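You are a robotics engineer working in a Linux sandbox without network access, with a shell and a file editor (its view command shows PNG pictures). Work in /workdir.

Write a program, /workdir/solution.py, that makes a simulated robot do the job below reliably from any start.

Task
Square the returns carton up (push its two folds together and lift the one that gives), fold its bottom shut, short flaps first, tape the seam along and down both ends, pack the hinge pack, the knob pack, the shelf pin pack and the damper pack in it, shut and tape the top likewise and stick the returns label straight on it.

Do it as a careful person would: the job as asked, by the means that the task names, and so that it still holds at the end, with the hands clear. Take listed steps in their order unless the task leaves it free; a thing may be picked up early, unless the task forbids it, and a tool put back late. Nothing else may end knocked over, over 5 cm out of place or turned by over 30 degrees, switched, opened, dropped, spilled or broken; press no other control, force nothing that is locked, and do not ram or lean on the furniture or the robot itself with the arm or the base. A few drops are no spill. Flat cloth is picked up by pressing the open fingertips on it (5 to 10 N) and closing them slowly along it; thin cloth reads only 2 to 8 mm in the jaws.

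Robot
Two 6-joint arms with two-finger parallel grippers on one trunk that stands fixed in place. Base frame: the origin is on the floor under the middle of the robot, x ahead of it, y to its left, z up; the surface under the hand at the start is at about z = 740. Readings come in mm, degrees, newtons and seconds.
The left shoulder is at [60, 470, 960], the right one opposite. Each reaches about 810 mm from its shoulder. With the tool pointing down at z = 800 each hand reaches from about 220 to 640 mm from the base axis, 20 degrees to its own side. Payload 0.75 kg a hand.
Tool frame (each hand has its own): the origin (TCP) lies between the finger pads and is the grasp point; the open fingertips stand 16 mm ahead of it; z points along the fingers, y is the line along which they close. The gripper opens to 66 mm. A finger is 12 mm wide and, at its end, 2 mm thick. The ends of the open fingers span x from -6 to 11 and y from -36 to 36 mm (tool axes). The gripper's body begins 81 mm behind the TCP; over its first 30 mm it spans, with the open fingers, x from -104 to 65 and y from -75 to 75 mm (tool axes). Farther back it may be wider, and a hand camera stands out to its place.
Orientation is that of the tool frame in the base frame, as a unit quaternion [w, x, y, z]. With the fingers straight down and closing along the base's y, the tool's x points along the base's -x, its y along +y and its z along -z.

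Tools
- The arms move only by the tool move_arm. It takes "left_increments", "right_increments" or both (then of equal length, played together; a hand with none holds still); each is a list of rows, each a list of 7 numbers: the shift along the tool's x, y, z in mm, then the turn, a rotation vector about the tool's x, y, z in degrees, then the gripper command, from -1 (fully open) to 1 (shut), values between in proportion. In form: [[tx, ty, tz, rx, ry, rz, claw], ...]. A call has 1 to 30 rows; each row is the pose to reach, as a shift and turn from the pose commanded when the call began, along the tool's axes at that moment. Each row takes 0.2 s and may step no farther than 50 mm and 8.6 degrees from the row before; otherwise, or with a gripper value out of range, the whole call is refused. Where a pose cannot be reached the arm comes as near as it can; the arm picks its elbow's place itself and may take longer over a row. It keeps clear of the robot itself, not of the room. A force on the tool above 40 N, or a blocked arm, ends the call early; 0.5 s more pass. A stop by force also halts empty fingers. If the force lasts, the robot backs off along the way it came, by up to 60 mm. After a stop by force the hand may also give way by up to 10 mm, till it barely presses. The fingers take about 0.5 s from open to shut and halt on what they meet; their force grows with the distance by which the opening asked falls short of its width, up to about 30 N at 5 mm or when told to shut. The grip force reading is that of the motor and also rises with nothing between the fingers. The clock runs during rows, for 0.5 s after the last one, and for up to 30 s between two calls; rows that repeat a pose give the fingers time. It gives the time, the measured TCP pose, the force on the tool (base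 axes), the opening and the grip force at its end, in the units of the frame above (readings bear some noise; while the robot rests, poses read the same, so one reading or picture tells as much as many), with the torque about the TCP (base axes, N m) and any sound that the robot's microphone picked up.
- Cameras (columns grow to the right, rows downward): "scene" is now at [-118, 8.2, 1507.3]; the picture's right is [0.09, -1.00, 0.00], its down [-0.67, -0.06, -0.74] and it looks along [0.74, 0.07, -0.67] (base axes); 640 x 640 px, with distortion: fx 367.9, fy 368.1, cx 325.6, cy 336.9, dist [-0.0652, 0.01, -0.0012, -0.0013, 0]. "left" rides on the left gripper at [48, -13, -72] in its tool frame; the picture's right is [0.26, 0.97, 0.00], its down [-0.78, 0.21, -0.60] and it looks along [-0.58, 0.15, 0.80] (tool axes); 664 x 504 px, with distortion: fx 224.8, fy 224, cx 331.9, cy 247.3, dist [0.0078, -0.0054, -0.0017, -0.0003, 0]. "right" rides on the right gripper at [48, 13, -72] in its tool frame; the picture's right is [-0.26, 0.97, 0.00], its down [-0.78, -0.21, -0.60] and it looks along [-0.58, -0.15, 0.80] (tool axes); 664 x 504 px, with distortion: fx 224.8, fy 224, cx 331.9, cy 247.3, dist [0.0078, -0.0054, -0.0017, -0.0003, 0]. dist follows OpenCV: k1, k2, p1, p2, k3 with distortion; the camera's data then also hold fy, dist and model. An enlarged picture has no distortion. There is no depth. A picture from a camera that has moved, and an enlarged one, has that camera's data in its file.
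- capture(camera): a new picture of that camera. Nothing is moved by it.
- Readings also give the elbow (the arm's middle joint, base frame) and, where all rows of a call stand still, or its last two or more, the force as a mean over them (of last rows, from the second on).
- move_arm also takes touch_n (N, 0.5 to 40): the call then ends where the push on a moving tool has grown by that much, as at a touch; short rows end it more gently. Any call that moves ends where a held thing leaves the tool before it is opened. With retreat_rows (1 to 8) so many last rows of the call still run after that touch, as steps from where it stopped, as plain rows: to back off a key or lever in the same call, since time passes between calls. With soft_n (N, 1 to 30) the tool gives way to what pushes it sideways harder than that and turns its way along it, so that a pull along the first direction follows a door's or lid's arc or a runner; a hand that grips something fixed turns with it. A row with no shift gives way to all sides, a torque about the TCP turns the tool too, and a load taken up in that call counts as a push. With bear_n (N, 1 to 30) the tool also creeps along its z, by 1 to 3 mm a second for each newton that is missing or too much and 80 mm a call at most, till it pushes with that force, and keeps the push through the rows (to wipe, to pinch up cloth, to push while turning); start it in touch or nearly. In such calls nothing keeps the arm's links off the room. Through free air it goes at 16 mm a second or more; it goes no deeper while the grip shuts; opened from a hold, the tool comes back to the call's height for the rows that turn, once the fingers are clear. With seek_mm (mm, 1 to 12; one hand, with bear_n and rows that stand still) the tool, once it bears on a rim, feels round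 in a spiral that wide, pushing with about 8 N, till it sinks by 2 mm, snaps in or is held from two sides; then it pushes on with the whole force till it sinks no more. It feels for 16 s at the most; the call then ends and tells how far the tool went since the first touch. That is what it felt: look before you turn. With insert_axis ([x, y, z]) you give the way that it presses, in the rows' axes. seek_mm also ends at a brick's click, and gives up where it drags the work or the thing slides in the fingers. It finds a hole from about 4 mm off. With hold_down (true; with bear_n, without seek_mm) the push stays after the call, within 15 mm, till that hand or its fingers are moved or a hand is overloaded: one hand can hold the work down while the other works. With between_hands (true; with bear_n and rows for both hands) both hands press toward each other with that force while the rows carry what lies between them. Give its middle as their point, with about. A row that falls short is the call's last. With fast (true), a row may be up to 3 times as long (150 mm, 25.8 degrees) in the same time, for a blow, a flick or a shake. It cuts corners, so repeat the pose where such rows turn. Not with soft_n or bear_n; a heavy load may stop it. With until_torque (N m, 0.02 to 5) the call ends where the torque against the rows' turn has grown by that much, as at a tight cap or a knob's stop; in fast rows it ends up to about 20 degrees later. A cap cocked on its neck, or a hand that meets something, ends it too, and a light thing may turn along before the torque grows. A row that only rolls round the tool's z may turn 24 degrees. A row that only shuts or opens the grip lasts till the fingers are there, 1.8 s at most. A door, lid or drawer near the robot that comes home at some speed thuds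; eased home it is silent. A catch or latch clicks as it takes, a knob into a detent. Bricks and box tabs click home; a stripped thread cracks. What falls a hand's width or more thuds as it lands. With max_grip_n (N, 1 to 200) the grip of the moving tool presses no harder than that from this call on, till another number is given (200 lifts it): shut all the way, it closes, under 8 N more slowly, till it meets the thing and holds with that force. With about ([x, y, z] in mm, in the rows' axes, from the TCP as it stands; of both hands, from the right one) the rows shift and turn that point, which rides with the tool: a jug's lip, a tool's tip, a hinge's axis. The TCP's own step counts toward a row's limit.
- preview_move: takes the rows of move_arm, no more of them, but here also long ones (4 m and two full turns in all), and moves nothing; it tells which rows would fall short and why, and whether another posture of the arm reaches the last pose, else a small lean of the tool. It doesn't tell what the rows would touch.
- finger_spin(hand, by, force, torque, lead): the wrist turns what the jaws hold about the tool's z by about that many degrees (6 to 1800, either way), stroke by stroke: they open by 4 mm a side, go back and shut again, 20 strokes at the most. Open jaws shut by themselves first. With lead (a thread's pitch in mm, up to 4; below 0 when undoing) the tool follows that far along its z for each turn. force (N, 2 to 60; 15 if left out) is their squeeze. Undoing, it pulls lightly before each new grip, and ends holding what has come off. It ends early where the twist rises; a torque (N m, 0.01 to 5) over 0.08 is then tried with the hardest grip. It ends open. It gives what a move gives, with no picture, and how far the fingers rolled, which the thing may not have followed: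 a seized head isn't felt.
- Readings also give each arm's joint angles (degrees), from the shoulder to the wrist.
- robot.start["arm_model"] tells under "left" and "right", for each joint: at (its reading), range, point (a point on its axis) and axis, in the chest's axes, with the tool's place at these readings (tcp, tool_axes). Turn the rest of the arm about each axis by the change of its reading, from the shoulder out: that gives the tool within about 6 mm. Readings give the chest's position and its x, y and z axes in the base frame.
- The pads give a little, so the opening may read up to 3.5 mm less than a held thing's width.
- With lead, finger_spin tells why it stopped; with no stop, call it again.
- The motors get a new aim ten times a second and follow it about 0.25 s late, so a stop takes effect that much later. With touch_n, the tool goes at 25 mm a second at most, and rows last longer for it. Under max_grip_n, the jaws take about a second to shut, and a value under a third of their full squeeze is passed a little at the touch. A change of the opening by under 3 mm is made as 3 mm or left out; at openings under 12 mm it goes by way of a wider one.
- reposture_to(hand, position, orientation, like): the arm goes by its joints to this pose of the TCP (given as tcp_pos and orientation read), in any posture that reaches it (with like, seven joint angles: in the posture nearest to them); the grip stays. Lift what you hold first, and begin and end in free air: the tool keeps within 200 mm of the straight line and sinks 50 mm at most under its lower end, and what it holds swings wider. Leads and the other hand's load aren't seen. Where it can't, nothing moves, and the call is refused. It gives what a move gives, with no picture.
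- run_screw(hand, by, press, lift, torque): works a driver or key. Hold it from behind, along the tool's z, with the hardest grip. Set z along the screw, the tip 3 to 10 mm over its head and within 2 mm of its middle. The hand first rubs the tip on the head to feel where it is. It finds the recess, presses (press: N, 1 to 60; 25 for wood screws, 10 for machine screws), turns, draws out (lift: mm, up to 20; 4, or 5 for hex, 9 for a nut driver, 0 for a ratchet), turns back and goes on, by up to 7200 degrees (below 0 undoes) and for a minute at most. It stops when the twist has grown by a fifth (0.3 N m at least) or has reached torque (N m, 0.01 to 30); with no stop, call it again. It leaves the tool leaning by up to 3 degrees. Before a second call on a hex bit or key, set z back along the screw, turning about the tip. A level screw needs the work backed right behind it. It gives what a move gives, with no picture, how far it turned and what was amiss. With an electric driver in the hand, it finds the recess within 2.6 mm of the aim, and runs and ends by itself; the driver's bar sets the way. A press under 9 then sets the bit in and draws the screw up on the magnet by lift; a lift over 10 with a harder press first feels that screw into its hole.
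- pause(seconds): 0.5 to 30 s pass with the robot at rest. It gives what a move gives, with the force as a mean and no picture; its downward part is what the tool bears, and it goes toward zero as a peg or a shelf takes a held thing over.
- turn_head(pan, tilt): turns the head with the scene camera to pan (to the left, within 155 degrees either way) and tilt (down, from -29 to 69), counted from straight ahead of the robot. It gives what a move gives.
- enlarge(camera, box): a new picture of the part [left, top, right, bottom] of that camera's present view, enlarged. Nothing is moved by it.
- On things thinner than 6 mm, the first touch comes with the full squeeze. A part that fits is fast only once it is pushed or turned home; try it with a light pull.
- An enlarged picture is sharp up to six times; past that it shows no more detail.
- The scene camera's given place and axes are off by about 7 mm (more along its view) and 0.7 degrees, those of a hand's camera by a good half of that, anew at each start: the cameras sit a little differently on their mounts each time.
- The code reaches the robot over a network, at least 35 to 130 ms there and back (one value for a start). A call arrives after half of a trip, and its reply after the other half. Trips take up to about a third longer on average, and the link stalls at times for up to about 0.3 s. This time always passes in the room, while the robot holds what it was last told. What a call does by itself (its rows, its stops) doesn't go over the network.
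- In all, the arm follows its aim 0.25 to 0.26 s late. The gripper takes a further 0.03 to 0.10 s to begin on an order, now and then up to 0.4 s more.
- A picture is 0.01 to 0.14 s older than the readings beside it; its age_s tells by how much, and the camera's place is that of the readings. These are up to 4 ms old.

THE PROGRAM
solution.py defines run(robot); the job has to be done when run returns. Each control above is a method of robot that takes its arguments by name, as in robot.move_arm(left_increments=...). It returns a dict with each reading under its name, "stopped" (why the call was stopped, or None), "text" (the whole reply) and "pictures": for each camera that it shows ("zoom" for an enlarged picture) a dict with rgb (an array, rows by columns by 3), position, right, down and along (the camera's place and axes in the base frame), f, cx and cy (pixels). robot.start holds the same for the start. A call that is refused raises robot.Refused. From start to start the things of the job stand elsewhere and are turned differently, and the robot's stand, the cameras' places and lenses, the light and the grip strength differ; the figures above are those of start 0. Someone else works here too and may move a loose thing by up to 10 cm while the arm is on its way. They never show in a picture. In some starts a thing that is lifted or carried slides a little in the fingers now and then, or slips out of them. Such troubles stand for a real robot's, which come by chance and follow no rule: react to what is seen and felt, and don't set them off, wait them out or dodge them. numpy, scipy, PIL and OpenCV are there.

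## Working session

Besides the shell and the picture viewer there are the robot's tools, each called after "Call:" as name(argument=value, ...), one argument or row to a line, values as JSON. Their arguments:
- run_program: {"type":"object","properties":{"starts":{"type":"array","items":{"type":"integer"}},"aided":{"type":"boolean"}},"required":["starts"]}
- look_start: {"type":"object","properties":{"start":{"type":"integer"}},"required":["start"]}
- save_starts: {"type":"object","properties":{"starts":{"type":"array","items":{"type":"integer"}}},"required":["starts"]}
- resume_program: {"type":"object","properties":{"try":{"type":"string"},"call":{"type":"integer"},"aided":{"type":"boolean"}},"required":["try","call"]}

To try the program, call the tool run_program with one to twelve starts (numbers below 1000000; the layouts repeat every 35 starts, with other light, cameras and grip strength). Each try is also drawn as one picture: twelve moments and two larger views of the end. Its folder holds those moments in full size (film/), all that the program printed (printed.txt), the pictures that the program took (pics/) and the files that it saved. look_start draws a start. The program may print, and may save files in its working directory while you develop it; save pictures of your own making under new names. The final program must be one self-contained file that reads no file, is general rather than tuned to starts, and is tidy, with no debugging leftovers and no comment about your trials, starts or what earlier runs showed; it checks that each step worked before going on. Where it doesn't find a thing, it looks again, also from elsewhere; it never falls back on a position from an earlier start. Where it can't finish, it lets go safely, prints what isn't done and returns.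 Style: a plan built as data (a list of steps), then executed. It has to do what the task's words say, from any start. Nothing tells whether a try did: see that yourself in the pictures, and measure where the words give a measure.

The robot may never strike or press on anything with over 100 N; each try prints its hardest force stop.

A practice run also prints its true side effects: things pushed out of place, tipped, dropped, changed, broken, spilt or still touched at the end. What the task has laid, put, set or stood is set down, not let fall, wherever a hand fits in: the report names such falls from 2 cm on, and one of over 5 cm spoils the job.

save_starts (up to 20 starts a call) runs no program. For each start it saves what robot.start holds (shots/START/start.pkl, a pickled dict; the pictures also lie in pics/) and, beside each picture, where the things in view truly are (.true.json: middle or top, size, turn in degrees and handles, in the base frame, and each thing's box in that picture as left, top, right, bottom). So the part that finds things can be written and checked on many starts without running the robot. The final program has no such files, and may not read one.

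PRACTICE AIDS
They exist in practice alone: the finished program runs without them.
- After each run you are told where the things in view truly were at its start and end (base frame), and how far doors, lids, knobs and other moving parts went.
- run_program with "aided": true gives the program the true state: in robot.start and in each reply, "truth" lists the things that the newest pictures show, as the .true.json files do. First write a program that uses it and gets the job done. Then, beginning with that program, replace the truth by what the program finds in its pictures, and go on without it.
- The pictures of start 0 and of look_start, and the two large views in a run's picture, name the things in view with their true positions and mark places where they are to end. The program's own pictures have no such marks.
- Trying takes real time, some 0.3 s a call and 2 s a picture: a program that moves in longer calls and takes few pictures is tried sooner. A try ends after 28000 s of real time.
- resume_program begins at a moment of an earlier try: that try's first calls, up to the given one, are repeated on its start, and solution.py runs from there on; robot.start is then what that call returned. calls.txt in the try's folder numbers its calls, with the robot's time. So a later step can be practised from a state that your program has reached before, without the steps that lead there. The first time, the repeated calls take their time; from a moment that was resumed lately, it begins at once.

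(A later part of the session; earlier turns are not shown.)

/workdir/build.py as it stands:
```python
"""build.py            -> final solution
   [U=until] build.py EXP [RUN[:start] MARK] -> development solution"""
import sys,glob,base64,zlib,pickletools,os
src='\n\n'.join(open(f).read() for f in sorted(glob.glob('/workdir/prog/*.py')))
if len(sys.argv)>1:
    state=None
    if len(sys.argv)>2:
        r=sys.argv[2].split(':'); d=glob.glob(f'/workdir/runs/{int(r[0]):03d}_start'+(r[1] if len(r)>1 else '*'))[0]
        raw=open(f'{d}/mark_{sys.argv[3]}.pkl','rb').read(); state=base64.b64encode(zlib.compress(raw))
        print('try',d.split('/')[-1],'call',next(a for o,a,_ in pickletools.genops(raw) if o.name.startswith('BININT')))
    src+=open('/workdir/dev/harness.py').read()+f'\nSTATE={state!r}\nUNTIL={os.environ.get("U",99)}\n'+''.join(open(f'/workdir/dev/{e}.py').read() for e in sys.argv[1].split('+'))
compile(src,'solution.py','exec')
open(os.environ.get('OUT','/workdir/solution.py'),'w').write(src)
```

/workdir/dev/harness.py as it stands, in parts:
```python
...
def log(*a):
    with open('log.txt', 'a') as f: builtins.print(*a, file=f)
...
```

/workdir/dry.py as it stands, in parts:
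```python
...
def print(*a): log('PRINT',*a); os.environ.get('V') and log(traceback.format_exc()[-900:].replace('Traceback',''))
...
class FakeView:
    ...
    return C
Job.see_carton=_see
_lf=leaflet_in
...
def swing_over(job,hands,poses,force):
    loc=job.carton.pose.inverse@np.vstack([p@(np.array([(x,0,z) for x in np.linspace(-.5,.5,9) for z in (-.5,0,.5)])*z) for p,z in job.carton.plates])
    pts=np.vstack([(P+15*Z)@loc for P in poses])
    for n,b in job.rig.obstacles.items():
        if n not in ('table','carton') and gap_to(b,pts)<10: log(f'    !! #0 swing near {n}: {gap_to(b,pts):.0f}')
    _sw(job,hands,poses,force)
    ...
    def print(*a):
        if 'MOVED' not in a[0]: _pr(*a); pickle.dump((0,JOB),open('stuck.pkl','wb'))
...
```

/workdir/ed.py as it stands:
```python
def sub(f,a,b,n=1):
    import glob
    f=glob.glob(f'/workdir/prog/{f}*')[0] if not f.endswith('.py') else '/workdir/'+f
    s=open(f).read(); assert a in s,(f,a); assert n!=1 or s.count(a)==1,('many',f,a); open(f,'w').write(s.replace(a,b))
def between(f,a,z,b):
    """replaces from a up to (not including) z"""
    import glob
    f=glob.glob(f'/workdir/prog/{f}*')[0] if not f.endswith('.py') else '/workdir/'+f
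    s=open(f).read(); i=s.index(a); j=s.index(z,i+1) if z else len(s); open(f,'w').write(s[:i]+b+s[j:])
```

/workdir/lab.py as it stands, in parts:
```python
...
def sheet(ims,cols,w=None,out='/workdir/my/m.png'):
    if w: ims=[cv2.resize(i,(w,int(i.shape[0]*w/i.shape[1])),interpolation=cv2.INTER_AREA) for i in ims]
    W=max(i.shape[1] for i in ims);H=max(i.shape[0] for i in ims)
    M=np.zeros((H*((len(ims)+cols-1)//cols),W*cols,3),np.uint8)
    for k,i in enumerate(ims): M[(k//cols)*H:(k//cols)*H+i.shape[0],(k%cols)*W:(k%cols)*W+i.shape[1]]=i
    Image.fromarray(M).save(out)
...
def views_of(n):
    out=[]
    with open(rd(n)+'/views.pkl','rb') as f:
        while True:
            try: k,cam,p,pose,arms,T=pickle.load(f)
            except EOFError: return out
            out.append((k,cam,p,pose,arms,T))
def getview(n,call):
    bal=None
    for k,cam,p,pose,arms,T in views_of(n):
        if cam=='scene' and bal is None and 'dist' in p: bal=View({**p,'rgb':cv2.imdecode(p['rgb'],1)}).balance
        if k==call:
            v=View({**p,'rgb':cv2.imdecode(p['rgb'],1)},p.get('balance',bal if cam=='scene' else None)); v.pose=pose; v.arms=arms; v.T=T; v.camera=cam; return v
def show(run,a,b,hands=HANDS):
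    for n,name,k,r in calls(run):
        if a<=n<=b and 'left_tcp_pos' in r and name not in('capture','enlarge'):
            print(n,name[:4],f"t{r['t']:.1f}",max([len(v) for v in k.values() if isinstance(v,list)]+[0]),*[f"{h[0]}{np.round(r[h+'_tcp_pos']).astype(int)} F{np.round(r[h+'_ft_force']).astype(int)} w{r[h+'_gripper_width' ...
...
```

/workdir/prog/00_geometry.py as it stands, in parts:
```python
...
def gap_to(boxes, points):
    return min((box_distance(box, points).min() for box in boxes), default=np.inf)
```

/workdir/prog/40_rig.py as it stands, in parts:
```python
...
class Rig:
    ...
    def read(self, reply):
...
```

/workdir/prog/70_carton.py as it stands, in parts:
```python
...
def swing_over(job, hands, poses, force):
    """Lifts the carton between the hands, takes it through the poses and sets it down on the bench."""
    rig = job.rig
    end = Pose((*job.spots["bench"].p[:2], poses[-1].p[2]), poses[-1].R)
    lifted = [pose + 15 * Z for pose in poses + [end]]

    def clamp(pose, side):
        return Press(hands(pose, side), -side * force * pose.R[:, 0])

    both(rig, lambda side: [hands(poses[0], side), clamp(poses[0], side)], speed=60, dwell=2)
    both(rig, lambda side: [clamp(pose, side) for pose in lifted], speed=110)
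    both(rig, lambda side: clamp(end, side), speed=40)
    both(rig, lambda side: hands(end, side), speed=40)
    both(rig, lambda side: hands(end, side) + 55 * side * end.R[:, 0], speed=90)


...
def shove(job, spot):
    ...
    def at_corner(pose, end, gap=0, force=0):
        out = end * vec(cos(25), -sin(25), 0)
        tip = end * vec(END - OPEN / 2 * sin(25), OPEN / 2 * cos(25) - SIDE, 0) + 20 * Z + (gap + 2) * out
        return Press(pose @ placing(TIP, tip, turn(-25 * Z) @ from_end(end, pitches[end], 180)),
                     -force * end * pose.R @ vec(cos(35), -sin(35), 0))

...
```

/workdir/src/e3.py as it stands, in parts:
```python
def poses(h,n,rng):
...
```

```bash
cd /workdir && sed -i 's/^Job.see_carton=_see/Job.see_carton=_see; Carton.fitted=lambda s,v:s/' dry.py && B=1 V=1 python3 dry.py 19 | grep -A1 '!!\|^-4\|^-21' | cut -c1-160;  B=1 V=1 python3 dry.py 12 | grep -A1 '!!' | cut -c1-160; grep -h '!! .*label' runs/061_*/log.txt; cat > a1.py <<'E'
exec(open('lab.py').read())
for s in (19,12,14,2):
    last=None
    for k,cam,p,pose,arms,T in views_of((61,s)):
        t=T.get('label feeder')
        if t and (t['centre'],t['yaw'])!=last: last=(t['centre'],t['yaw']); print(s,k,last)
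E
python3 a1.py; grep '^-' runs/061_start19/log.txt | awk '{printf "%s %s ", $1,$(NF-1)}'
```

```text
-4 stand it bottom up #59 t178
    !! #66 left near label: -6
ball [np.int64(21), np.int64(21)] [np.float64(14.0), np.float64(-6.0)] [419.  -10.9 909. ]
    !! #66 left near label: -6
ball [np.int64(21), np.int64(21)] [np.float64(14.0), np.float64(-6.0)] [364.   79.1 909. ]
--
-21 turn the top's seam toward the tape gun #325 t954
    !! #327 left near label: -4
ball [np.int64(6), np.int64(5)] [np.float64(13.0), np.float64(-4.0)] [409.2  93.5 827.7]
    !! #329 left near label: -4
ball [np.int64(6), np.int64(5)] [np.float64(13.0), np.float64(-4.0)] [392.3  57.3 827.7]
    !! #318 left near label: -4
ball [np.int64(6), np.int64(5)] [np.float64(13.0), np.float64(-4.0)] [459.2 118.5 827.7]
    !! #320 left near label: -4
ball [np.int64(6), np.int64(5)] [np.float64(13.0), np.float64(-4.0)] [442.3  82.3 827.7]
    !! #364 left near label: -4
    !! #367 left near label: -4
    !! #346 left near label: -4
    !! #349 left near label: -4
    !! #92 left near label: -8
    !! #92 left near label: -8
    !! #355 left near label: -1
    !! #355 left near label: 1
19 10 ([521.0, 80.0, 777.0], -90.0)
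19 254 ([520.0, 81.0, 777.0], -91.0)
12 10 ([571.0, 80.0, 777.0], -90.0)
14 10 ([571.0, 130.0, 777.0], -90.0)
2 10 ([555.0, 122.0, 777.0], -72.0)
-0 #0 -1 #40 -2 #61 -3 #69 -4 #85 -5 #98 -6 #113 -7 #129 -8 #142 -9 #155 -10 #167 -11 #229 -12 #241 -13 #256 -14 #268 -15 #280 
```

```bash
cd /workdir && cat > a1.py <<'E'
exec(open('lab.py').read())
for s in (19,12,14,2,1,3,5,8,10,11):
    last=None
    for k,cam,p,pose,arms,T in views_of((61,s)):
        t=T.get('returns label')
        if t and (t['centre'],t['yaw'])!=last and t['centre'][1]>-50: last=(t['centre'],t['yaw']); print(s,k,last)
R=(61,19)
show(R,90,94,'left'); show(R,246,253,'left')
ks=[k for k,cam,*_ in views_of(R) if cam=='scene']
sheet([getview(R,min(ks,key=lambda k:abs(k-c))).rgb for c in (85,96,246,254)],4,450)
E
python3 a1.py
```

```text
19 5 ([495.0, 80.0, 815.0], -90.0)
19 254 ([496.0, 89.0, 815.0], -102.0)
12 5 ([545.0, 80.0, 815.0], -90.0)
14 5 ([545.0, 130.0, 815.0], -90.0)
14 348 ([545.0, 130.0, 817.0], -90.0)
14 352 ([545.0, 130.0, 815.0], -90.0)
2 5 ([530.0, 114.0, 815.0], -72.0)
1 5 ([619.0, 118.0, 815.0], -98.0)
3 5 ([547.0, 151.0, 815.0], -85.0)
5 596 ([307.0, -35.0, 856.0], 15.0)
5 608 ([309.0, -43.0, 845.0], 12.0)
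8 5 ([632.0, 89.0, 815.0], -78.0)
10 5 ([586.0, 58.0, 815.0], -106.0)
10 468 ([593.0, 56.0, 827.0], -106.0)
10 485 ([596.0, 55.0, 829.0], -106.0)
11 5 ([598.0, 37.0, 815.0], -89.0)
90 move t208.0 6 l[353 -18 858] F[-2  4  3] w65.9 g0.1  
91 move t210.0 7 l[353 -24 858] F[-1 13  2] w65.9 g0.1  
92 move t215.0 22 l[362  74 907] F[ 4  7 -4] w65.9 g0.0  
93 move t216.4 4 l[363  74 898] F[-2 10  8] w65.9 g0.1  
94 move t217.9 5 l[366  77 893] F[-2  1  2] w65.9 g0.0  
246 move t560.4 18 l[376  19 868] F[-3  2  2] w0.0 g23.5  
248 move t563.0 10 l[380 -19 868] F[-3 16  2] w0.0 g23.3  
249 move t567.7 20 l[396 -20 868] F[ 4  8 -5] w0.0 g23.9  
250 move t572.3 20 l[323  74 838] F[ 3 10 -6] w0.0 g23.4  
251 move t573.8 4 l[322  75 824] F[-2 13  3] w0.0 g23.2  
252 move t575.4 5 l[322  76 822] F[-2  2  2] w0.0 g23.5  
253 move t576.9 5 l[322 128 824] F[ 4 -2 -5] w0.0 g23.6  
```

View /workdir/my/m.png

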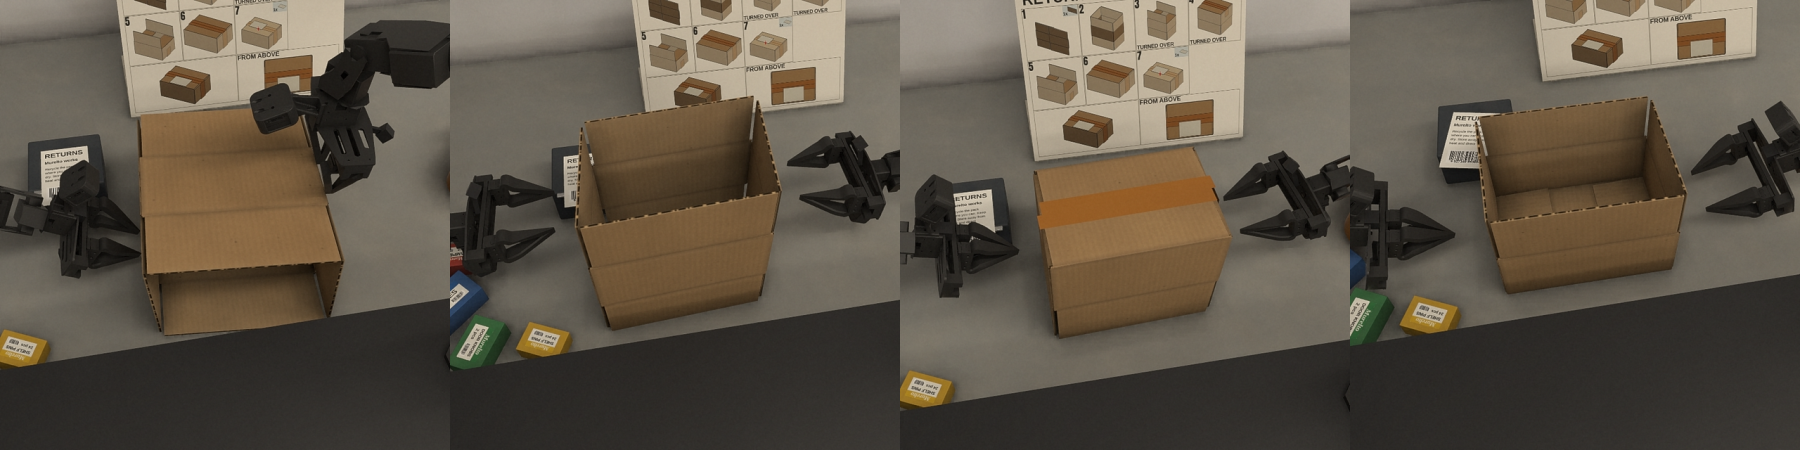

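```bash
cd /workdir && python3 - <<'E'
from ed import *
sub('70','''    lifted = [pose + 15 * Z for pose in poses + [end]]
''','''    lifted = [pose + 15 * Z for pose in poses + [end + (poses[-1].p - end.p) * Y, end]]  # round the label feeder
''')
sub('70','0) + 20 * Z + (gap + 2) * out','0) + 33 * Z + (gap + 2) * out')
sub('dry.py',"if n not in ('table','carton') and gap_to(b,pts)<10: log(f'    !! #0 swing","if n not in ('table','carton') and gap_to(b,pts)<22: log(f'    !! #0 swing")
E
python3 dry.py 2 12 14 17 19 23 26 32 5 9; python3 build.py p 61:10 17
```

```text
2 c7d2 END #457 t1307
12 c7d1 END #440 t1218
14 c5d0 END #427 t1220
17 c7d1 12:swing label20.0; END #439 t1219
19 c7d1 4:swing stand21.0; 4:L label-6.0; END #451 t1285
23 c7d2 4:L label-6.0; END #461 t1314
26 c6d2 END #443 t1236
32 c6d1 4:swing stand20.0; END #431 t1190
5 c8d4 END #481 t1346
9 c6d1 END #437 t1217
try 061_start10 call 410
```

Call:
resume_program(
  try="061_start10",
  call=410,
  aided=true,
)

```text
start 10: the program ran to its end; ended at 1360 s after 186 calls; force stops 0; side effects: none; picture: runs/063_start10/film.png
truly, at the start (base frame, mm): returns carton middle [428.0, -266.0, 742.0], turned -92.0 degrees; hinge pack middle [339.0, 67.0, 759.0], turned 68.0 degrees; returns carton inside top [383.0, -264.0, 828.0], turned -92.0 degrees; knob pack middle [457.0, 52.0, 758.0], turned -38.0 degrees; shelf pin pack middle [464.0, -65.0, 755.0], turned -96.0 degrees; damper pack middle [366.0, 195.0, 756.0], turned -137.0 degrees; returns label middle [586.0, 58.0, 815.0], turned -106.0 degrees; returns carton back wall middle [421.0, -436.0, 752.0], turned to 178.0 degrees (shut 90.0, open 0.0); returns carton back bottom flap middle [327.0, -432.0, 752.0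], turned to 0.0 degrees (shut 90.0, open 0.0); returns carton back top flap middle [515.0, -439.0, 752.0], turned to 0.0 degrees (shut 90.0, open 0.0); returns carton left wall middle [429.0, -231.0, 749.0], turned to 2.0 degrees (shut 90.0, open 0.0); label feeder middle [611.0, 51.0, 777.0], turned -106.0 degrees; returns carton front bottom flap middle [334.0, -262.0, 742.0], turned to 0.0 degrees (shut 90.0, open 0.0); returns carton front top flap middle [522.0, -269.0, 742.0], turned to 0.0 degrees (shut 90.0, open 0.0); returns carton left bottom flap middle [339.0, -227.0, 749.0], turned to 0.0 degrees (shut 90.0, open 0.0); returns carton left top flap middle [519.0, -234.0, 749.0], turned to 0.0 degrees (shut 90.0, open 0.0)
truly, at the end (base frame, mm): returns carton middle [444.0, -69.0, 792.0], turned -35.0 degrees; returns label middle [371.0, -179.0, 845.0], turned -123.0 degrees; returns carton back top flap middle [374.0, -180.0, 843.0], turned to 90.2 degrees (shut 90.0, open 0.0); returns carton right top flap middle [460.0, -189.0, 839.0], turned to 89.9 degrees (shut 90.0, open 0.0); returns carton back wall middle [349.0, -215.0, 792.0], turned to 92.3 degrees (shut 90.0, open 0.0); red tape gun middle [465.0, -672.0, 769.0], turned 14.0 degrees; returns carton right wall middle [496.0, -213.0, 792.0], turned to 87.7 degrees (shut 90.0, open 0.0)
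truly, parts that move: returns carton back wall turns from 90 (shut) to 0 (open) degrees: 178 at the start, 59.9 to 178 on the way, 92.3 at the end; returns carton back bottom flap turns from 90 (shut) to 0 (open) degrees: 0 at the start, -1.5 to 90.3 on the way, 90 at the end; returns carton back top flap turns from 90 (shut) to 0 (open) degrees: 0 at the start, -13.3 to 90.3 on the way, 90.2 at the end; returns carton left wall turns from 90 (shut) to 0 (open) degrees: 2 at the start, 2 to 120.1 on the way, 87.7 at the end; returns carton front bottom flap turns from 90 (shut) to 0 (open) degrees: 0 at the start, -1.5 to 90.3 on the way, 90 at the end; returns carton front top flap turns from 90 (shut) to 0 (open) degrees: 0 at the start, -14.3 to 90.3 on the way, 90.2 at the end; returns carton left bottom flap turns from 90 (shut) to 0 (open) degrees: 0 at the start, 0 to 106.7 on the way, 89.7 at the end; returns carton left top flap turns from 90 (shut) to 0 (open) degrees: 0 at the start, -1 to 103.7 on the way, 89.9 at the end
fold the short flaps of the top in: the short flaps do not give
```

```bash
cd /workdir && grep -v '~\|hold\|heard' runs/063_start10/log.txt | cut -c1-140 | head -40; U=5 python3 build.py p 61:7 2
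```

```text
-17 fold the short flaps of the top in #410 t909
  #411 carton (395,-33,-91) c92 [-2,-2,3,1] err(0.4,1.6,0.4) c92 [0,-1,4,1]
PRINT fold the short flaps of the top in: the short flaps do not give
  #426 carton (405,-14,-93) c92 [-2,0,2,1] None
  #427 tape gun (626,-696,12) err(8.9,-2.1,0.1)
  #428 carton (405,-15,-93) c92 [-2,0,2,1] None
  #435 carton (405,-21,-101) c92 [-2,-2,-4,-2] err(-0.0,1.8,0.6) c92 [-1,-2,-2,-1]
  #446 carton (405,-20,-102) c92 [-2,20,-4,20] err(0.3,1.5,0.5) c92 [-1,34,-2,34]
  #452 carton (405,-19,-102) c93 [-0,15,-4,27] err(0.8,2.6,0.2) c92 [-1,56,-2,53]
-18 fold the far long flap of the top over them #452 t1012
  #470 carton (405,-20,-102) c91 [-1,86,39,86] err(0.4,2.3,0.6) c92 [-1,84,40,89]
-19 fold the near long flap of the top over them #470 t1068
  #484 carton (405,-20,-102) c92 [41,86,39,86] err(0.6,2.1,0.4) c92 [42,89,40,89]
-20 press the top shut #484 t1108
  #496 carton (406,-20,-102) c92 [49,89,51,89] err(1.4,2.1,0.5) c92 [52,89,52,89]
-21 turn the top's seam toward the tape gun #496 t1140
  #497 carton (406,-21,-102) c92 [46,89,49,89] err(1.2,1.2,0.7) c92 [52,89,52,89]
  #507 carton (398,-140,-35) c93 [51,89,51,89] err(2.7,1.0,0.4) c92 [52,89,52,89]
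-22 tape the top #507 t1158
  #508 tape gun (626,-696,12) err(9.1,-2.1,0.0)?
  #511 tape gun (625,-681,14) err(8.2,12.3,1.6)
  #520 carton (397,-140,-35) c92 [49,89,51,89] err(1.8,1.4,0.6) c92 [52,0,52,89]
  #565 carton (399,-141,-34) c93 [90,90,90,90] err(2.6,1.1,0.3) c92 [90,90,90,90]
  #569 tape gun (623,-690,14) err(8.7,-4.0,-0.3)?
-23 stick the label on #569 t1294
  #572 label (589,63,-15) err(3.4,5.2,0.9)
  #573 carton (399,-141,-34) c93 [90,90,90,90] err(2.2,0.6,0.4) c92 [90,90,0,0]
  #575 label err(2.3,-1.7,0.2) true err(5.7,3.5,1.1)
  #581 label err(-3.8,-0.1,1.9) true err(-1.9,1.2,0.5)
  #593 label err(-2.6,-1.0,1.3) true err(0.3,0.3,-0.1)
-24 take the hands away #594 t1358
END #596 t1360
try 061_start7 call 79
```

Call:
resume_program(
  try="061_start7",
  call=79,
  aided=true,
)

```text
start 7: the program ran to its end; ended at 275 s after 39 calls; force stops 0; side effects: none; picture: runs/064_start7/film.png
truly, at the start (base frame, mm): hinge pack middle [329.0, -5.0, 759.0], turned 177.0 degrees; returns carton inside top [475.0, -270.0, 828.0], turned -101.0 degrees; knob pack middle [449.0, 57.0, 758.0], turned 53.0 degrees; shelf pin pack middle [630.0, -104.0, 755.0], turned -97.0 degrees; damper pack middle [467.0, 166.0, 756.0], turned -93.0 degrees; returns label middle [595.0, 30.0, 815.0], turned -90.0 degrees; returns carton left bottom flap middle [437.0, -227.0, 749.0], turned to 0.0 degrees (shut 90.0, open 0.0); returns carton front bottom flap middle [427.0, -261.0, 742.0], turned to 0.0 degrees (shut 90.0, open 0.0); returns carton left wall middle [526.0, -244.0, 749.0], turned to 2.0 degrees (shut 90.0, open 0.0); returns carton back bottom flap middle [396.0, -428.0, 752.0], turned to 0.0 degrees (shut 90.0, open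 0.0); returns carton back wall middle [488.0, -445.0, 752.0], turned to 178.0 degrees (shut 90.0, open 0.0); returns carton left top flap middle [614.0, -260.0, 749.0], turned to 0.0 degrees (shut 90.0, open 0.0); returns carton front top flap middle [612.0, -295.0, 742.0], turned to 0.0 degrees (shut 90.0, open 0.0); returns carton back top flap middle [581.0, -462.0, 752.0], turned to 0.0 degrees (shut 90.0, open 0.0); label feeder middle [621.0, 30.0, 777.0], turned -90.0 degrees
truly, at the end (base frame, mm): returns carton middle [302.0, -26.0, 876.0], turned -87.0 degrees; hinge pack middle [386.0, 302.0, 759.0], turned 90.0 degrees; returns carton inside top [389.0, -22.0, 921.0], turned -87.0 degrees; knob pack middle [296.0, 304.0, 758.0], turned -89.0 degrees; shelf pin pack middle [475.0, 304.0, 755.0], turned 90.0 degrees; damper pack middle [467.0, 166.0, 756.0], turned -93.0 degrees; returns label middle [595.0, 30.0, 815.0], turned -90.0 degrees; returns carton right wall middle [395.0, -154.0, 876.0], turned to 83.0 degrees (shut 90.0, open 0.0); returns carton left wall middle [383.0, 89.0, 876.0], turned to 83.0 degrees (shut 90.0, open 0.0); returns carton right bottom flap middle [395.0, -154.0, 966.0], turned to -0.0 degrees (shut 90.0, open 0.0); returns carton left bottom flap middle [383.0, 89.0, 966.0], turned to -0.0 degrees (shut 90.0, open 0.0); returns carton right top flap middle [395.0, -154.0, 787.0], turned to -0.0 degrees (shut 90.0, open 0.0); returns carton left top flap middle [383.0, 89.0, 787.0], turned to -0.0 degrees (shut 90.0, open 0.0); returns carton back wall middle [476.0, -39.0, 876.0], turned to 97.0 degrees (shut 90.0, open 0.0); returns carton back bottom flap middle [476.0, -39.0, 970.0], turned to 0.1 degrees (shut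 90.0, open 0.0); returns carton back top flap middle [476.0, -39.0, 783.0], turned to 0.0 degrees (shut 90.0, open 0.0)
truly, parts that move: returns carton left bottom flap turns from 90 (shut) to 0 (open) degrees: 0 at the start, 0 to 0 on the way, -0 at the end; returns carton front bottom flap turns from 90 (shut) to 0 (open) degrees: 0 at the start, 0 to 0.8 on the way, 0.8 at the end; returns carton left wall turns from 90 (shut) to 0 (open) degrees: 2 at the start, 2 to 117.8 on the way, 83 at the end; returns carton back bottom flap turns from 90 (shut) to 0 (open) degrees: 0 at the start, 0 to 0.1 on the way, 0.1 at the end; returns carton back wall turns from 90 (shut) to 0 (open) degrees: 178 at the start, 62.2 to 178 on the way, 97 at the end; returns carton left top flap turns from 90 (shut) to 0 (open) degrees: 0 at the start, 0 to 0 on the way, -0 at the end; returns carton front top flap turns from 90 (shut) to 0 (open) degrees: 0 at the start, 0 to 0.4 on the way, 0.4 at the end; returns carton back top flap turns from 90 (shut) to 0 (open) degrees: 0 at the start, 0 to 0 on the way, 0 at the end
```

```bash
cd /workdir && cut -c1-140 runs/064_start7/log.txt | head -40
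```

```text
-2 draw the flat carton within reach #79 t188
  #80 carton (502,-362,-101) c3 [2,-1,-1,0] err(-0.8,-0.6,0.2) c2 [0,0,0,0]
  #84 feel right 3.7
  #87 carton (363,-255,-92) c4 [1,-0,-1,0] err(-2.9,0.4,-0.4) c2 [0,0,0,0]
-3 square the carton up #87 t206
  #88 carton (364,-256,-92) c3 [1,0,-0,0] err(-2.5,0.2,-0.5) c2 [0,0,0,0]
  #91 carton (363,-255,-92) c4 [2,1,0,0] err(-3.5,0.5,-0.4) c2 [0,0,0,0]
  #93 feel left 3.8
  #95 feel right -1.8
  #101 carton (371,-211,-91) c59 [-1,1,0,0] err(2.6,-4.4,0.6) c57 [0,0,0,0]
  #105 carton (372,-178,-93) c94 [-1,-0,-0,-0] err(0.5,-0.6,-0.7) c94 [0,0,0,0]
-4 stand it bottom up #105 t246
  #118 carton (389,-31,-87) c83 [1,-1,-0,0] err(-0.1,1.8,0.0) c83 [0,0,0,0]
END #118 t274
```

```bash
cd /workdir && python3 build.py p
```

```text
(no output)
```

Call:
run_program(
  starts=[48,50,51,52,53,55,56,57,59,60,61,62],
  aided=true,
)

```text
start 48: the program ran to its end; ended at 1138 s after 498 calls; force stops 0; side effects: none; picture: runs/065_start48/film.png
truly, at the start (base frame, mm): hinge pack middle [321.0, 13.0, 759.0], turned -86.0 degrees; returns carton inside top [442.0, -117.0, 828.0], turned -99.0 degrees; knob pack middle [350.0, 191.0, 758.0], turned -166.0 degrees; shelf pin pack middle [440.0, 84.0, 755.0], turned -26.0 degrees; damper pack middle [477.0, 260.0, 756.0], turned 0.0 degrees; returns label middle [602.0, 153.0, 815.0], turned -96.0 degrees; returns carton left bottom flap middle [403.0, -75.0, 749.0], turned to 0.0 degrees (shut 90.0, open 0.0); returns carton front bottom flap middle [393.0, -109.0, 742.0], turned to 0.0 degrees (shut 90.0, open 0.0); returns carton back bottom flap middle [367.0, -277.0, 752.0], turned to 0.0 degrees (shut 90.0, open 0.0); returns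 carton left wall middle [492.0, -89.0, 749.0], turned to 2.0 degrees (shut 90.0, open 0.0); returns carton right bottom flap middle [366.0, -312.0, 745.0], turned to -0.0 degrees (shut 90.0, open 0.0); label feeder middle [628.0, 150.0, 777.0], turned -96.0 degrees; returns carton back wall middle [460.0, -292.0, 752.0], turned to 178.0 degrees (shut 90.0, open 0.0); returns carton left top flap middle [580.0, -103.0, 749.0], turned to 0.0 degrees (shut 90.0, open 0.0)
truly, at the end (base frame, mm): returns carton middle [445.0, -71.0, 792.0], turned -36.0 degrees; returns label middle [371.0, -177.0, 845.0], turned -125.0 degrees; red tape gun middle [474.0, -575.0, 769.0], turned 11.0 degrees; returns carton back top flap middle [374.0, -180.0, 843.0], turned to 90.2 degrees (shut 90.0, open 0.0); returns carton right top flap middle [460.0, -190.0, 839.0], turned to 90.0 degrees (shut 90.0, open 0.0); returns carton back wall middle [349.0, -215.0, 792.0], turned to 92.3 degrees (shut 90.0, open 0.0); returns carton right wall middle [496.0, -214.0, 792.0], turned to 87.7 degrees (shut 90.0, open 0.0)
truly, parts that move: returns carton left bottom flap turns from 90 (shut) to 0 (open) degrees: 0 at the start, 0 to 104 on the way, 89.7 at the end; returns carton front bottom flap turns from 90 (shut) to 0 (open) degrees: 0 at the start, -0.6 to 90.3 on the way, 90 at the end; returns carton back bottom flap turns from 90 (shut) to 0 (open) degrees: 0 at the start, -0.6 to 90.3 on the way, 90 at the end; returns carton left wall turns from 90 (shut) to 0 (open) degrees: 2 at the start, 2 to 117.7 on the way, 87.7 at the end; returns carton right bottom flap turns from 90 (shut) to 0 (open) degrees: -0 at the start, -0 to 103.6 on the way, 89.7 at the end; returns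 carton back wall turns from 90 (shut) to 0 (open) degrees: 178 at the start, 62.3 to 178 on the way, 92.3 at the end; returns carton left top flap turns from 90 (shut) to 0 (open) degrees: 0 at the start, 0 to 103.9 on the way, 90 at the end; returns carton back top flap turns from 90 (shut) to 0 (open) degrees: 0 at the start, -2.6 to 90.3 on the way, 90.2 at the end
pack the knob pack: a move ended early (stopped in row 5 (left hand): the held thing left the tool; the commanded pose is now the measured one)

start 50: the program ran to its end; ended at 1234 s after 540 calls; force stops 0; side effects: none; picture: runs/065_start50/film.png
truly, at the start (base frame, mm): returns carton middle [383.0, -265.0, 742.0], turned -78.0 degrees; hinge pack middle [298.0, 24.0, 759.0], turned 43.0 degrees; returns carton inside top [340.0, -274.0, 828.0], turned -78.0 degrees; knob pack middle [320.0, 229.0, 758.0], turned 104.0 degrees; shelf pin pack middle [486.0, -63.0, 755.0], turned -124.0 degrees; damper pack middle [478.0, 41.0, 756.0], turned -57.0 degrees; returns label middle [580.0, 35.0, 815.0], turned -90.0 degrees; returns carton back wall middle [420.0, -430.0, 752.0], turned to 178.0 degrees (shut 90.0, open 0.0); returns carton back bottom flap middle [328.0, -451.0, 752.0], turned to 0.0 degrees (shut 90.0, open 0.0); returns carton back top flap middle [511.0, -410.0, 752.0], turned to 0.0 degrees (shut 90.0, open 0.0); returns carton front bottom flap middle [291.0, -285.0, 742.0], turned to 0.0 degrees (shut 90.0, open 0.0); returns carton left wall middle [375.0, -230.0, 749.0], turned to 2.0 degrees (shut 90.0, open 0.0); returns carton left bottom flap middle [288.0, -250.0, 749.0], turned to 0.0 degrees (shut 90.0, open 0.0); returns carton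 front top flap middle [475.0, -244.0, 742.0], turned to 0.0 degrees (shut 90.0, open 0.0); returns carton left top flap middle [463.0, -211.0, 749.0], turned to 0.0 degrees (shut 90.0, open 0.0); label feeder middle [606.0, 35.0, 777.0], turned -90.0 degrees
truly, at the end (base frame, mm): returns carton middle [448.0, -75.0, 792.0], turned -36.0 degrees; returns label middle [375.0, -182.0, 845.0], turned -124.0 degrees; returns carton back top flap middle [377.0, -184.0, 843.0], turned to 90.2 degrees (shut 90.0, open 0.0); returns carton right top flap middle [462.0, -195.0, 839.0], turned to 90.0 degrees (shut 90.0, open 0.0); returns carton back wall middle [351.0, -219.0, 792.0], turned to 92.3 degrees (shut 90.0, open 0.0); red tape gun middle [425.0, -679.0, 769.0], turned 10.0 degrees; returns carton right wall middle [498.0, -219.0, 792.0], turned to 87.7 degrees (shut 90.0, open 0.0)
truly, parts that move: returns carton back wall turns from 90 (shut) to 0 (open) degrees: 178 at the start, 60.4 to 178 on the way, 92.3 at the end; returns carton back bottom flap turns from 90 (shut) to 0 (open) degrees: 0 at the start, -1.5 to 90.3 on the way, 90 at the end; returns carton back top flap turns from 90 (shut) to 0 (open) degrees: 0 at the start, -2.3 to 90.3 on the way, 90.2 at the end; returns carton front bottom flap turns from 90 (shut) to 0 (open) degrees: 0 at the start, -1.5 to 90.3 on the way, 90 at the end; returns carton left wall turns from 90 (shut) to 0 (open) degrees: 2 at the start, 2 to 119.6 on the way, 87.7 at the end; returns carton left bottom flap turns from 90 (shut) to 0 (open) degrees: 0 at the start, 0 to 104.7 on the way, 89.7 at the end; returns carton front top flap turns from 90 (shut) to 0 (open) degrees: 0 at the start, 0 to 90.3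 on the way, 90.2 at the end; returns carton left top flap turns from 90 (shut) to 0 (open) degrees: 0 at the start, 0 to 104.6 on the way, 90 at the end
pack the shelf pin pack: a move ended early (stopped in row 5 (left hand): the held thing left the tool; the commanded pose is now the measured one)
tape the top: the right hand cannot work at [ 535. -676.  763.]

start 51: the program ran to its end; ended at 1034 s after 470 calls; force stops 0; side effects: none; picture: runs/065_start51/film.png
truly, at the start (base frame, mm): returns carton middle [367.0, -167.0, 742.0], turned -91.0 degrees; hinge pack middle [331.0, 198.0, 759.0], turned -109.0 degrees; returns carton inside top [323.0, -166.0, 828.0], turned -91.0 degrees; knob pack middle [517.0, 273.0, 758.0], turned -74.0 degrees; shelf pin pack middle [397.0, 35.0, 755.0], turned 154.0 degrees; damper pack middle [271.0, 331.0, 756.0], turned -16.0 degrees; returns label middle [582.0, 135.0, 815.0], turned -124.0 degrees; returns carton left wall middle [368.0, -132.0, 749.0], turned to 2.0 degrees (shut 90.0, open 0.0); returns carton left bottom flap middle [278.0, -130.0, 749.0], turned to 0.0 degrees (shut 90.0, open 0.0); returns carton front bottom flap middle [274.0, -166.0, 742.0], turned to 0.0 degrees (shut 90.0, open 0.0); returns carton left top flap middle [458.0, -133.0, 749.0], turned to 0.0 degrees (shut 90.0, open 0.0); returns carton front top flap middle [461.0, -168.0, 742.0], turned to 0.0 degrees (shut 90.0, open 0.0); returns carton back wall middle [365.0, -337.0, 752.0], turned to 178.0 degrees (shut 90.0, open 0.0); returns carton back bottom flap middle [271.0, -335.0, 752.0], turned to 0.0 degrees (shut 90.0, open 0.0); returns carton back top flap middle [459.0, -338.0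, 752.0], turned to 0.0 degrees (shut 90.0, open 0.0); label feeder middle [603.0, 121.0, 777.0], turned -124.0 degrees
truly, at the end (base frame, mm): returns carton middle [445.0, -66.0, 792.0], turned -33.0 degrees; returns label middle [376.0, -180.0, 845.0], turned -123.0 degrees; red tape gun middle [421.0, -575.0, 769.0], turned 11.0 degrees; returns carton back top flap middle [379.0, -179.0, 843.0], turned to 90.2 degrees (shut 90.0, open 0.0); returns carton right top flap middle [466.0, -185.0, 839.0], turned to 89.9 degrees (shut 90.0, open 0.0); returns carton back wall middle [356.0, -215.0, 792.0], turned to 92.3 degrees (shut 90.0, open 0.0); returns carton right wall middle [502.0, -207.0, 792.0], turned to 87.7 degrees (shut 90.0, open 0.0)
truly, parts that move: returns carton left wall turns from 90 (shut) to 0 (open) degrees: 2 at the start, 2 to 118.2 on the way, 87.7 at the end; returns carton left bottom flap turns from 90 (shut) to 0 (open) degrees: 0 at the start, 0 to 103.7 on the way, 89.7 at the end; returns carton front bottom flap turns from 90 (shut) to 0 (open) degrees: 0 at the start, -1 to 90.3 on the way, 90 at the end; returns carton left top flap turns from 90 (shut) to 0 (open) degrees: 0 at the start, 0 to 104.3 on the way, 89.9 at the end; returns carton front top flap turns from 90 (shut) to 0 (open) degrees: 0 at the start, -0.3 to 90.3 on the way, 90.2 at the end; returns carton back wall turns from 90 (shut) to 0 (open) degrees: 178 at the start, 61.8 to 178 on the way, 92.3 at the end; returns carton back bottom flap turns from 90 (shut) to 0 (open) degrees: 0 at the start, -1 to 90.3 on the way, 90 at the end; returns carton back top flap turns from 90 (shut) to 0 (open) degrees: 0 at the start, -2.1 to 90.3 on the way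, 90.2 at the end
make room for the carton: the shelf pin pack has been moved

start 52: the program ran to its end; ended at 1116 s after 507 calls; force stops 0; side effects: none; picture: runs/065_start52/film.png
truly, at the start (base frame, mm): returns carton middle [443.0, -255.0, 742.0], turned -86.0 degrees; hinge pack middle [374.0, 34.0, 759.0], turned -102.0 degrees; returns carton inside top [399.0, -259.0, 828.0], turned -86.0 degrees; knob pack middle [332.0, 242.0, 758.0], turned -101.0 degrees; shelf pin pack middle [494.0, -69.0, 755.0], turned -160.0 degrees; damper pack middle [466.0, 185.0, 756.0], turned 137.0 degrees; returns label middle [539.0, 64.0, 815.0], turned -94.0 degrees; returns carton left wall middle [441.0, -220.0, 749.0], turned to 2.0 degrees (shut 90.0, open 0.0); returns carton left bottom flap middle [351.0, -227.0, 749.0], turned to 0.0 degrees (shut 90.0, open 0.0); returns carton front bottom flap middle [350.0, -262.0, 742.0], turned to 0.0 degrees (shut 90.0, open 0.0); returns carton left top flap middle [530.0, -214.0, 749.0], turned to 0.0 degrees (shut 90.0, open 0.0); returns carton front top flap middle [537.0, -248.0, 742.0], turned to 0.0 degrees (shut 90.0, open 0.0); returns carton back wall middle [456.0, -425.0, 752.0], turned to 178.0 degrees (shut 90.0, open 0.0); label feeder middle [565.0, 63.0, 777.0], turned -94.0 degrees; returns carton back bottom flap middle [362.0, -432.0, 752.0], turned to 0.0 degrees (shut 90.0, open 0.0); returns carton back top flap middle [550.0, -418.0, 752.0], turned to 0.0 degrees (shut 90.0, open 0.0)
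truly, at the end (base frame, mm): returns carton middle [431.0, -62.0, 792.0], turned -33.0 degrees; returns label middle [363.0, -175.0, 845.0], turned -122.0 degrees; red tape gun middle [423.0, -630.0, 769.0], turned 10.0 degrees; returns carton back top flap middle [365.0, -174.0, 843.0], turned to 90.2 degrees (shut 90.0, open 0.0); returns carton right top flap middle [452.0, -181.0, 839.0], turned to 89.9 degrees (shut 90.0, open 0.0); returns carton back wall middle [342.0, -210.0, 792.0], turned to 92.3 degrees (shut 90.0, open 0.0); returns carton right wall middle [488.0, -203.0, 792.0], turned to 87.7 degrees (shut 90.0, open 0.0)
truly, parts that move: returns carton left wall turns from 90 (shut) to 0 (open) degrees: 2 at the start, 2 to 117.5 on the way, 87.7 at the end; returns carton left bottom flap turns from 90 (shut) to 0 (open) degrees: 0 at the start, 0 to 104.3 on the way, 89.7 at the end; returns carton front bottom flap turns from 90 (shut) to 0 (open) degrees: 0 at the start, -1.5 to 90.3 on the way, 90 at the end; returns carton left top flap turns from 90 (shut) to 0 (open) degrees: 0 at the start, 0 to 104.6 on the way, 89.9 at the end; returns carton front top flap turns from 90 (shut) to 0 (open) degrees: 0 at the start, 0 to 90.3 on the way, 90.2 at the end; returns carton back wall turns from 90 (shut) to 0 (open) degrees: 178 at the start, 62.5 to 178 on the way, 92.3 at the end; returns carton back bottom flap turns from 90 (shut) to 0 (open) degrees: 0 at the start, -1.1 to 90.3 on the way, 90 at the end; returns carton back top flap turns from 90 (shut) to 0 (open) degrees: 0 at the start, -2 to 90.3 on the way, 90.2 at the end
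pack the hinge pack: the fingers have missed the hinge pack

start 53: the program ran to its end; ended at 1111 s after 497 calls; force stops 0; side effects: none; picture: runs/065_start53/film.png
truly, at the start (base frame, mm): returns carton middle [381.0, -175.0, 742.0], turned -83.0 degrees; hinge pack middle [309.0, 39.0, 759.0], turned -56.0 degrees; returns carton inside top [336.0, -180.0, 828.0], turned -83.0 degrees; knob pack middle [304.0, 246.0, 758.0], turned 48.0 degrees; shelf pin pack middle [565.0, -82.0, 755.0], turned -104.0 degrees; damper pack middle [450.0, 114.0, 756.0], turned -118.0 degrees; returns label middle [572.0, 127.0, 815.0], turned -122.0 degrees; returns carton back wall middle [401.0, -343.0, 752.0], turned to 178.0 degrees (shut 90.0, open 0.0); returns carton back bottom flap middle [308.0, -355.0, 752.0], turned to 0.0 degrees (shut 90.0, open 0.0); returns carton back top flap middle [495.0, -332.0, 752.0], turned to 0.0 degrees (shut 90.0, open 0.0); returns carton left wall middle [376.0, -140.0, 749.0], turned to 2.0 degrees (shut 90.0, open 0.0); returns carton front bottom flap middle [288.0, -186.0, 742.0], turned to 0.0 degrees (shut 90.0, open 0.0); returns carton front top flap middle [474.0, -163.0, 742.0], turned to 0.0 degrees (shut 90.0, open 0.0); returns carton left bottom flap middle [287.0, -151.0, 749.0], turned to 0.0 degrees (shut 90.0, open 0.0); returns carton left top flap middle [466.0, -129.0, 749.0], turned to 0.0 degrees (shut 90.0, open 0.0); label feeder middle [594.0, 114.0, 777.0], turned -122.0 degrees
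truly, at the end (base frame, mm): returns carton middle [444.0, -66.0, 792.0], turned -34.0 degrees; returns label middle [374.0, -177.0, 845.0], turned -123.0 degrees; red tape gun middle [420.0, -627.0, 769.0], turned 10.0 degrees; returns carton back top flap middle [377.0, -178.0, 843.0], turned to 90.2 degrees (shut 90.0, open 0.0); returns carton right top flap middle [463.0, -185.0, 839.0], turned to 90.0 degrees (shut 90.0, open 0.0); returns carton back wall middle [353.0, -214.0, 792.0], turned to 92.3 degrees (shut 90.0, open 0.0); returns carton right wall middle [499.0, -208.0, 792.0], turned to 87.7 degrees (shut 90.0, open 0.0)
truly, parts that move: returns carton back wall turns from 90 (shut) to 0 (open) degrees: 178 at the start, 61 to 178 on the way, 92.3 at the end; returns carton back bottom flap turns from 90 (shut) to 0 (open) degrees: 0 at the start, -1.1 to 90.3 on the way, 90 at the end; returns carton back top flap turns from 90 (shut) to 0 (open) degrees: 0 at the start, -2 to 90.3 on the way, 90.2 at the end; returns carton left wall turns from 90 (shut) to 0 (open) degrees: 2 at the start, 2 to 119 on the way, 87.7 at the end; returns carton front bottom flap turns from 90 (shut) to 0 (open) degrees: 0 at the start, -1 to 90.3 on the way, 90 at the end; returns carton front top flap turns from 90 (shut) to 0 (open) degrees: 0 at the start, -0.2 to 90.3 on the way, 90.2 at the end; returns carton left bottom flap turns from 90 (shut) to 0 (open) degrees: 0 at the start, 0 to 103.3 on the way, 89.7 at the end; returns carton left top flap turns from 90 (shut) to 0 (open) degrees: 0 at the start, 0 to 104.3 on the way, 90 at the end

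start 55: the program ran to its end; ended at 1099 s after 506 calls; force stops 0; side effects: none; picture: runs/065_start55/film.png
truly, at the start (base frame, mm): returns carton middle [371.0, -180.0, 742.0], turned -76.0 degrees; hinge pack middle [352.0, 13.0, 759.0], turned 86.0 degrees; returns carton inside top [327.0, -191.0, 828.0], turned -76.0 degrees; knob pack middle [385.0, 140.0, 758.0], turned -179.0 degrees; shelf pin pack middle [465.0, 53.0, 755.0], turned -97.0 degrees; damper pack middle [517.0, 197.0, 756.0], turned 100.0 degrees; returns label middle [614.0, 41.0, 815.0], turned -119.0 degrees; returns carton left wall middle [362.0, -146.0, 749.0], turned to 2.0 degrees (shut 90.0, open 0.0); returns carton left bottom flap middle [275.0, -167.0, 749.0], turned to 0.0 degrees (shut 90.0, open 0.0); returns carton front bottom flap middle [279.0, -202.0, 742.0], turned to 0.0 degrees (shut 90.0, open 0.0); returns carton back wall middle [412.0, -345.0, 752.0], turned to 178.0 degrees (shut 90.0, open 0.0); returns carton left top flap middle [449.0, -124.0, 749.0], turned to 0.0 degrees (shut 90.0, open 0.0); returns carton front top flap middle [462.0, -157.0, 742.0], turned to 0.0 degrees (shut 90.0, open 0.0); returns carton back bottom flap middle [321.0, -367.0, 752.0], turned to 0.0 degrees (shut 90.0, open 0.0); returns carton back top flap middle [503.0, -322.0, 752.0], turned to 0.0 degrees (shut 90.0, open 0.0); label feeder middle [636.0, 28.0, 777.0], turned -119.0 degrees
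truly, at the end (base frame, mm): returns carton middle [445.0, -66.0, 792.0], turned -35.0 degrees; returns label middle [373.0, -175.0, 845.0], turned -124.0 degrees; returns carton back top flap middle [376.0, -177.0, 843.0], turned to 90.2 degrees (shut 90.0, open 0.0); returns carton right top flap middle [462.0, -185.0, 839.0], turned to 89.9 degrees (shut 90.0, open 0.0); returns carton back wall middle [351.0, -212.0, 792.0], turned to 92.3 degrees (shut 90.0, open 0.0); red tape gun middle [481.0, -677.0, 769.0], turned 10.0 degrees; returns carton right wall middle [498.0, -209.0, 792.0], turned to 87.7 degrees (shut 90.0, open 0.0)
truly, parts that move: returns carton left wall turns from 90 (shut) to 0 (open) degrees: 2 at the start, 2 to 119.5 on the way, 87.7 at the end; returns carton left bottom flap turns from 90 (shut) to 0 (open) degrees: 0 at the start, -0.3 to 103 on the way, 89.7 at the end; returns carton front bottom flap turns from 90 (shut) to 0 (open) degrees: 0 at the start, -1.5 to 90.3 on the way, 90 at the end; returns carton back wall turns from 90 (shut) to 0 (open) degrees: 178 at the start, 60.5 to 178 on the way, 92.3 at the end; returns carton left top flap turns from 90 (shut) to 0 (open) degrees: 0 at the start, 0 to 103.9 on the way, 89.9 at the end; returns carton front top flap turns from 90 (shut) to 0 (open) degrees: 0 at the start, -0.1 to 90.3 on the way, 90.2 at the end; returns carton back bottom flap turns from 90 (shut) to 0 (open) degrees: 0 at the start, -1.5 to 90.3 on the way, 90 at the end; returns carton back top flap turns from 90 (shut) to 0 (open) degrees: 0 at the start, -1.4 to 90.3 on the way, 90.2 at the end
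make room for the carton: a move ended early (stopped in row 5 (left hand): the held thing left the tool; the commanded pose is now the measured one)

start 56: the program ran to its end; ended at 1259 s after 605 calls; force stops 0; side effects: none; picture: runs/065_start56/film.png
truly, at the start (base frame, mm): returns carton middle [486.0, -243.0, 742.0], turned -83.0 degrees; hinge pack middle [342.0, 124.0, 759.0], turned 56.0 degrees; returns carton inside top [442.0, -249.0, 828.0], turned -83.0 degrees; knob pack middle [416.0, 272.0, 758.0], turned -34.0 degrees; shelf pin pack middle [391.0, -52.0, 755.0], turned -128.0 degrees; damper pack middle [479.0, 49.0, 756.0], turned -91.0 degrees; returns label middle [563.0, 122.0, 815.0], turned -91.0 degrees; returns carton left bottom flap middle [392.0, -220.0, 749.0], turned to 0.0 degrees (shut 90.0, open 0.0); returns carton front bottom flap middle [393.0, -256.0, 742.0], turned to 0.0 degrees (shut 90.0, open 0.0); returns carton left wall middle [481.0, -209.0, 749.0], turned to 2.0 degrees (shut 90.0, open 0.0); label feeder middle [589.0, 121.0, 777.0], turned -91.0 degrees; returns carton back bottom flap middle [415.0, -424.0, 752.0], turned to 0.0 degrees (shut 90.0, open 0.0); returns carton left top flap middle [571.0, -197.0, 749.0], turned to 0.0 degrees (shut 90.0, open 0.0); returns carton front top flap middle [579.0, -231.0, 742.0], turned to 0.0 degrees (shut 90.0, open 0.0); returns carton back wall middle [508.0, -412.0, 752.0], turned to 178.0 degrees (shut 90.0, open 0.0); returns carton back top flap middle [601.0, -400.0, 752.0], turned to 0.0 degrees (shut 90.0, open 0.0)
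truly, at the end (base frame, mm): returns carton middle [444.0, -67.0, 792.0], turned -35.0 degrees; returns label middle [373.0, -179.0, 845.0], turned -123.0 degrees; returns carton back top flap middle [375.0, -179.0, 843.0], turned to 90.2 degrees (shut 90.0, open 0.0); red tape gun middle [468.0, -626.0, 769.0], turned 11.0 degrees; returns carton right top flap middle [461.0, -187.0, 839.0], turned to 90.0 degrees (shut 90.0, open 0.0); returns carton back wall middle [350.0, -214.0, 792.0], turned to 92.3 degrees (shut 90.0, open 0.0); returns carton right wall middle [497.0, -210.0, 792.0], turned to 87.7 degrees (shut 90.0, open 0.0)
truly, parts that move: returns carton left bottom flap turns from 90 (shut) to 0 (open) degrees: 0 at the start, 0 to 104.4 on the way, 89.7 at the end; returns carton front bottom flap turns from 90 (shut) to 0 (open) degrees: 0 at the start, -0.7 to 90.3 on the way, 90 at the end; returns carton left wall turns from 90 (shut) to 0 (open) degrees: 2 at the start, 2 to 119.7 on the way, 87.7 at the end; returns carton back bottom flap turns from 90 (shut) to 0 (open) degrees: 0 at the start, -0.8 to 90.3 on the way, 90 at the end; returns carton left top flap turns from 90 (shut) to 0 (open) degrees: 0 at the start, 0 to 104 on the way, 90 at the end; returns carton front top flap turns from 90 (shut) to 0 (open) degrees: 0 at the start, 0 to 90.3 on the way, 90.2 at the end; returns carton back wall turns from 90 (shut) to 0 (open) degrees: 178 at the start, 60.3 to 178 on the way, 92.3 at the end; returns carton back top flap turns from 90 (shut) to 0 (open) degrees: 0 at the start, -1.4 to 90.3 on the way, 90.2 at the end
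make room for the carton: a move ended early (stopped in row 5 (left hand): the held thing left the tool; the commanded pose is now the measured one)
make room for the carton: the hinge pack has been moved
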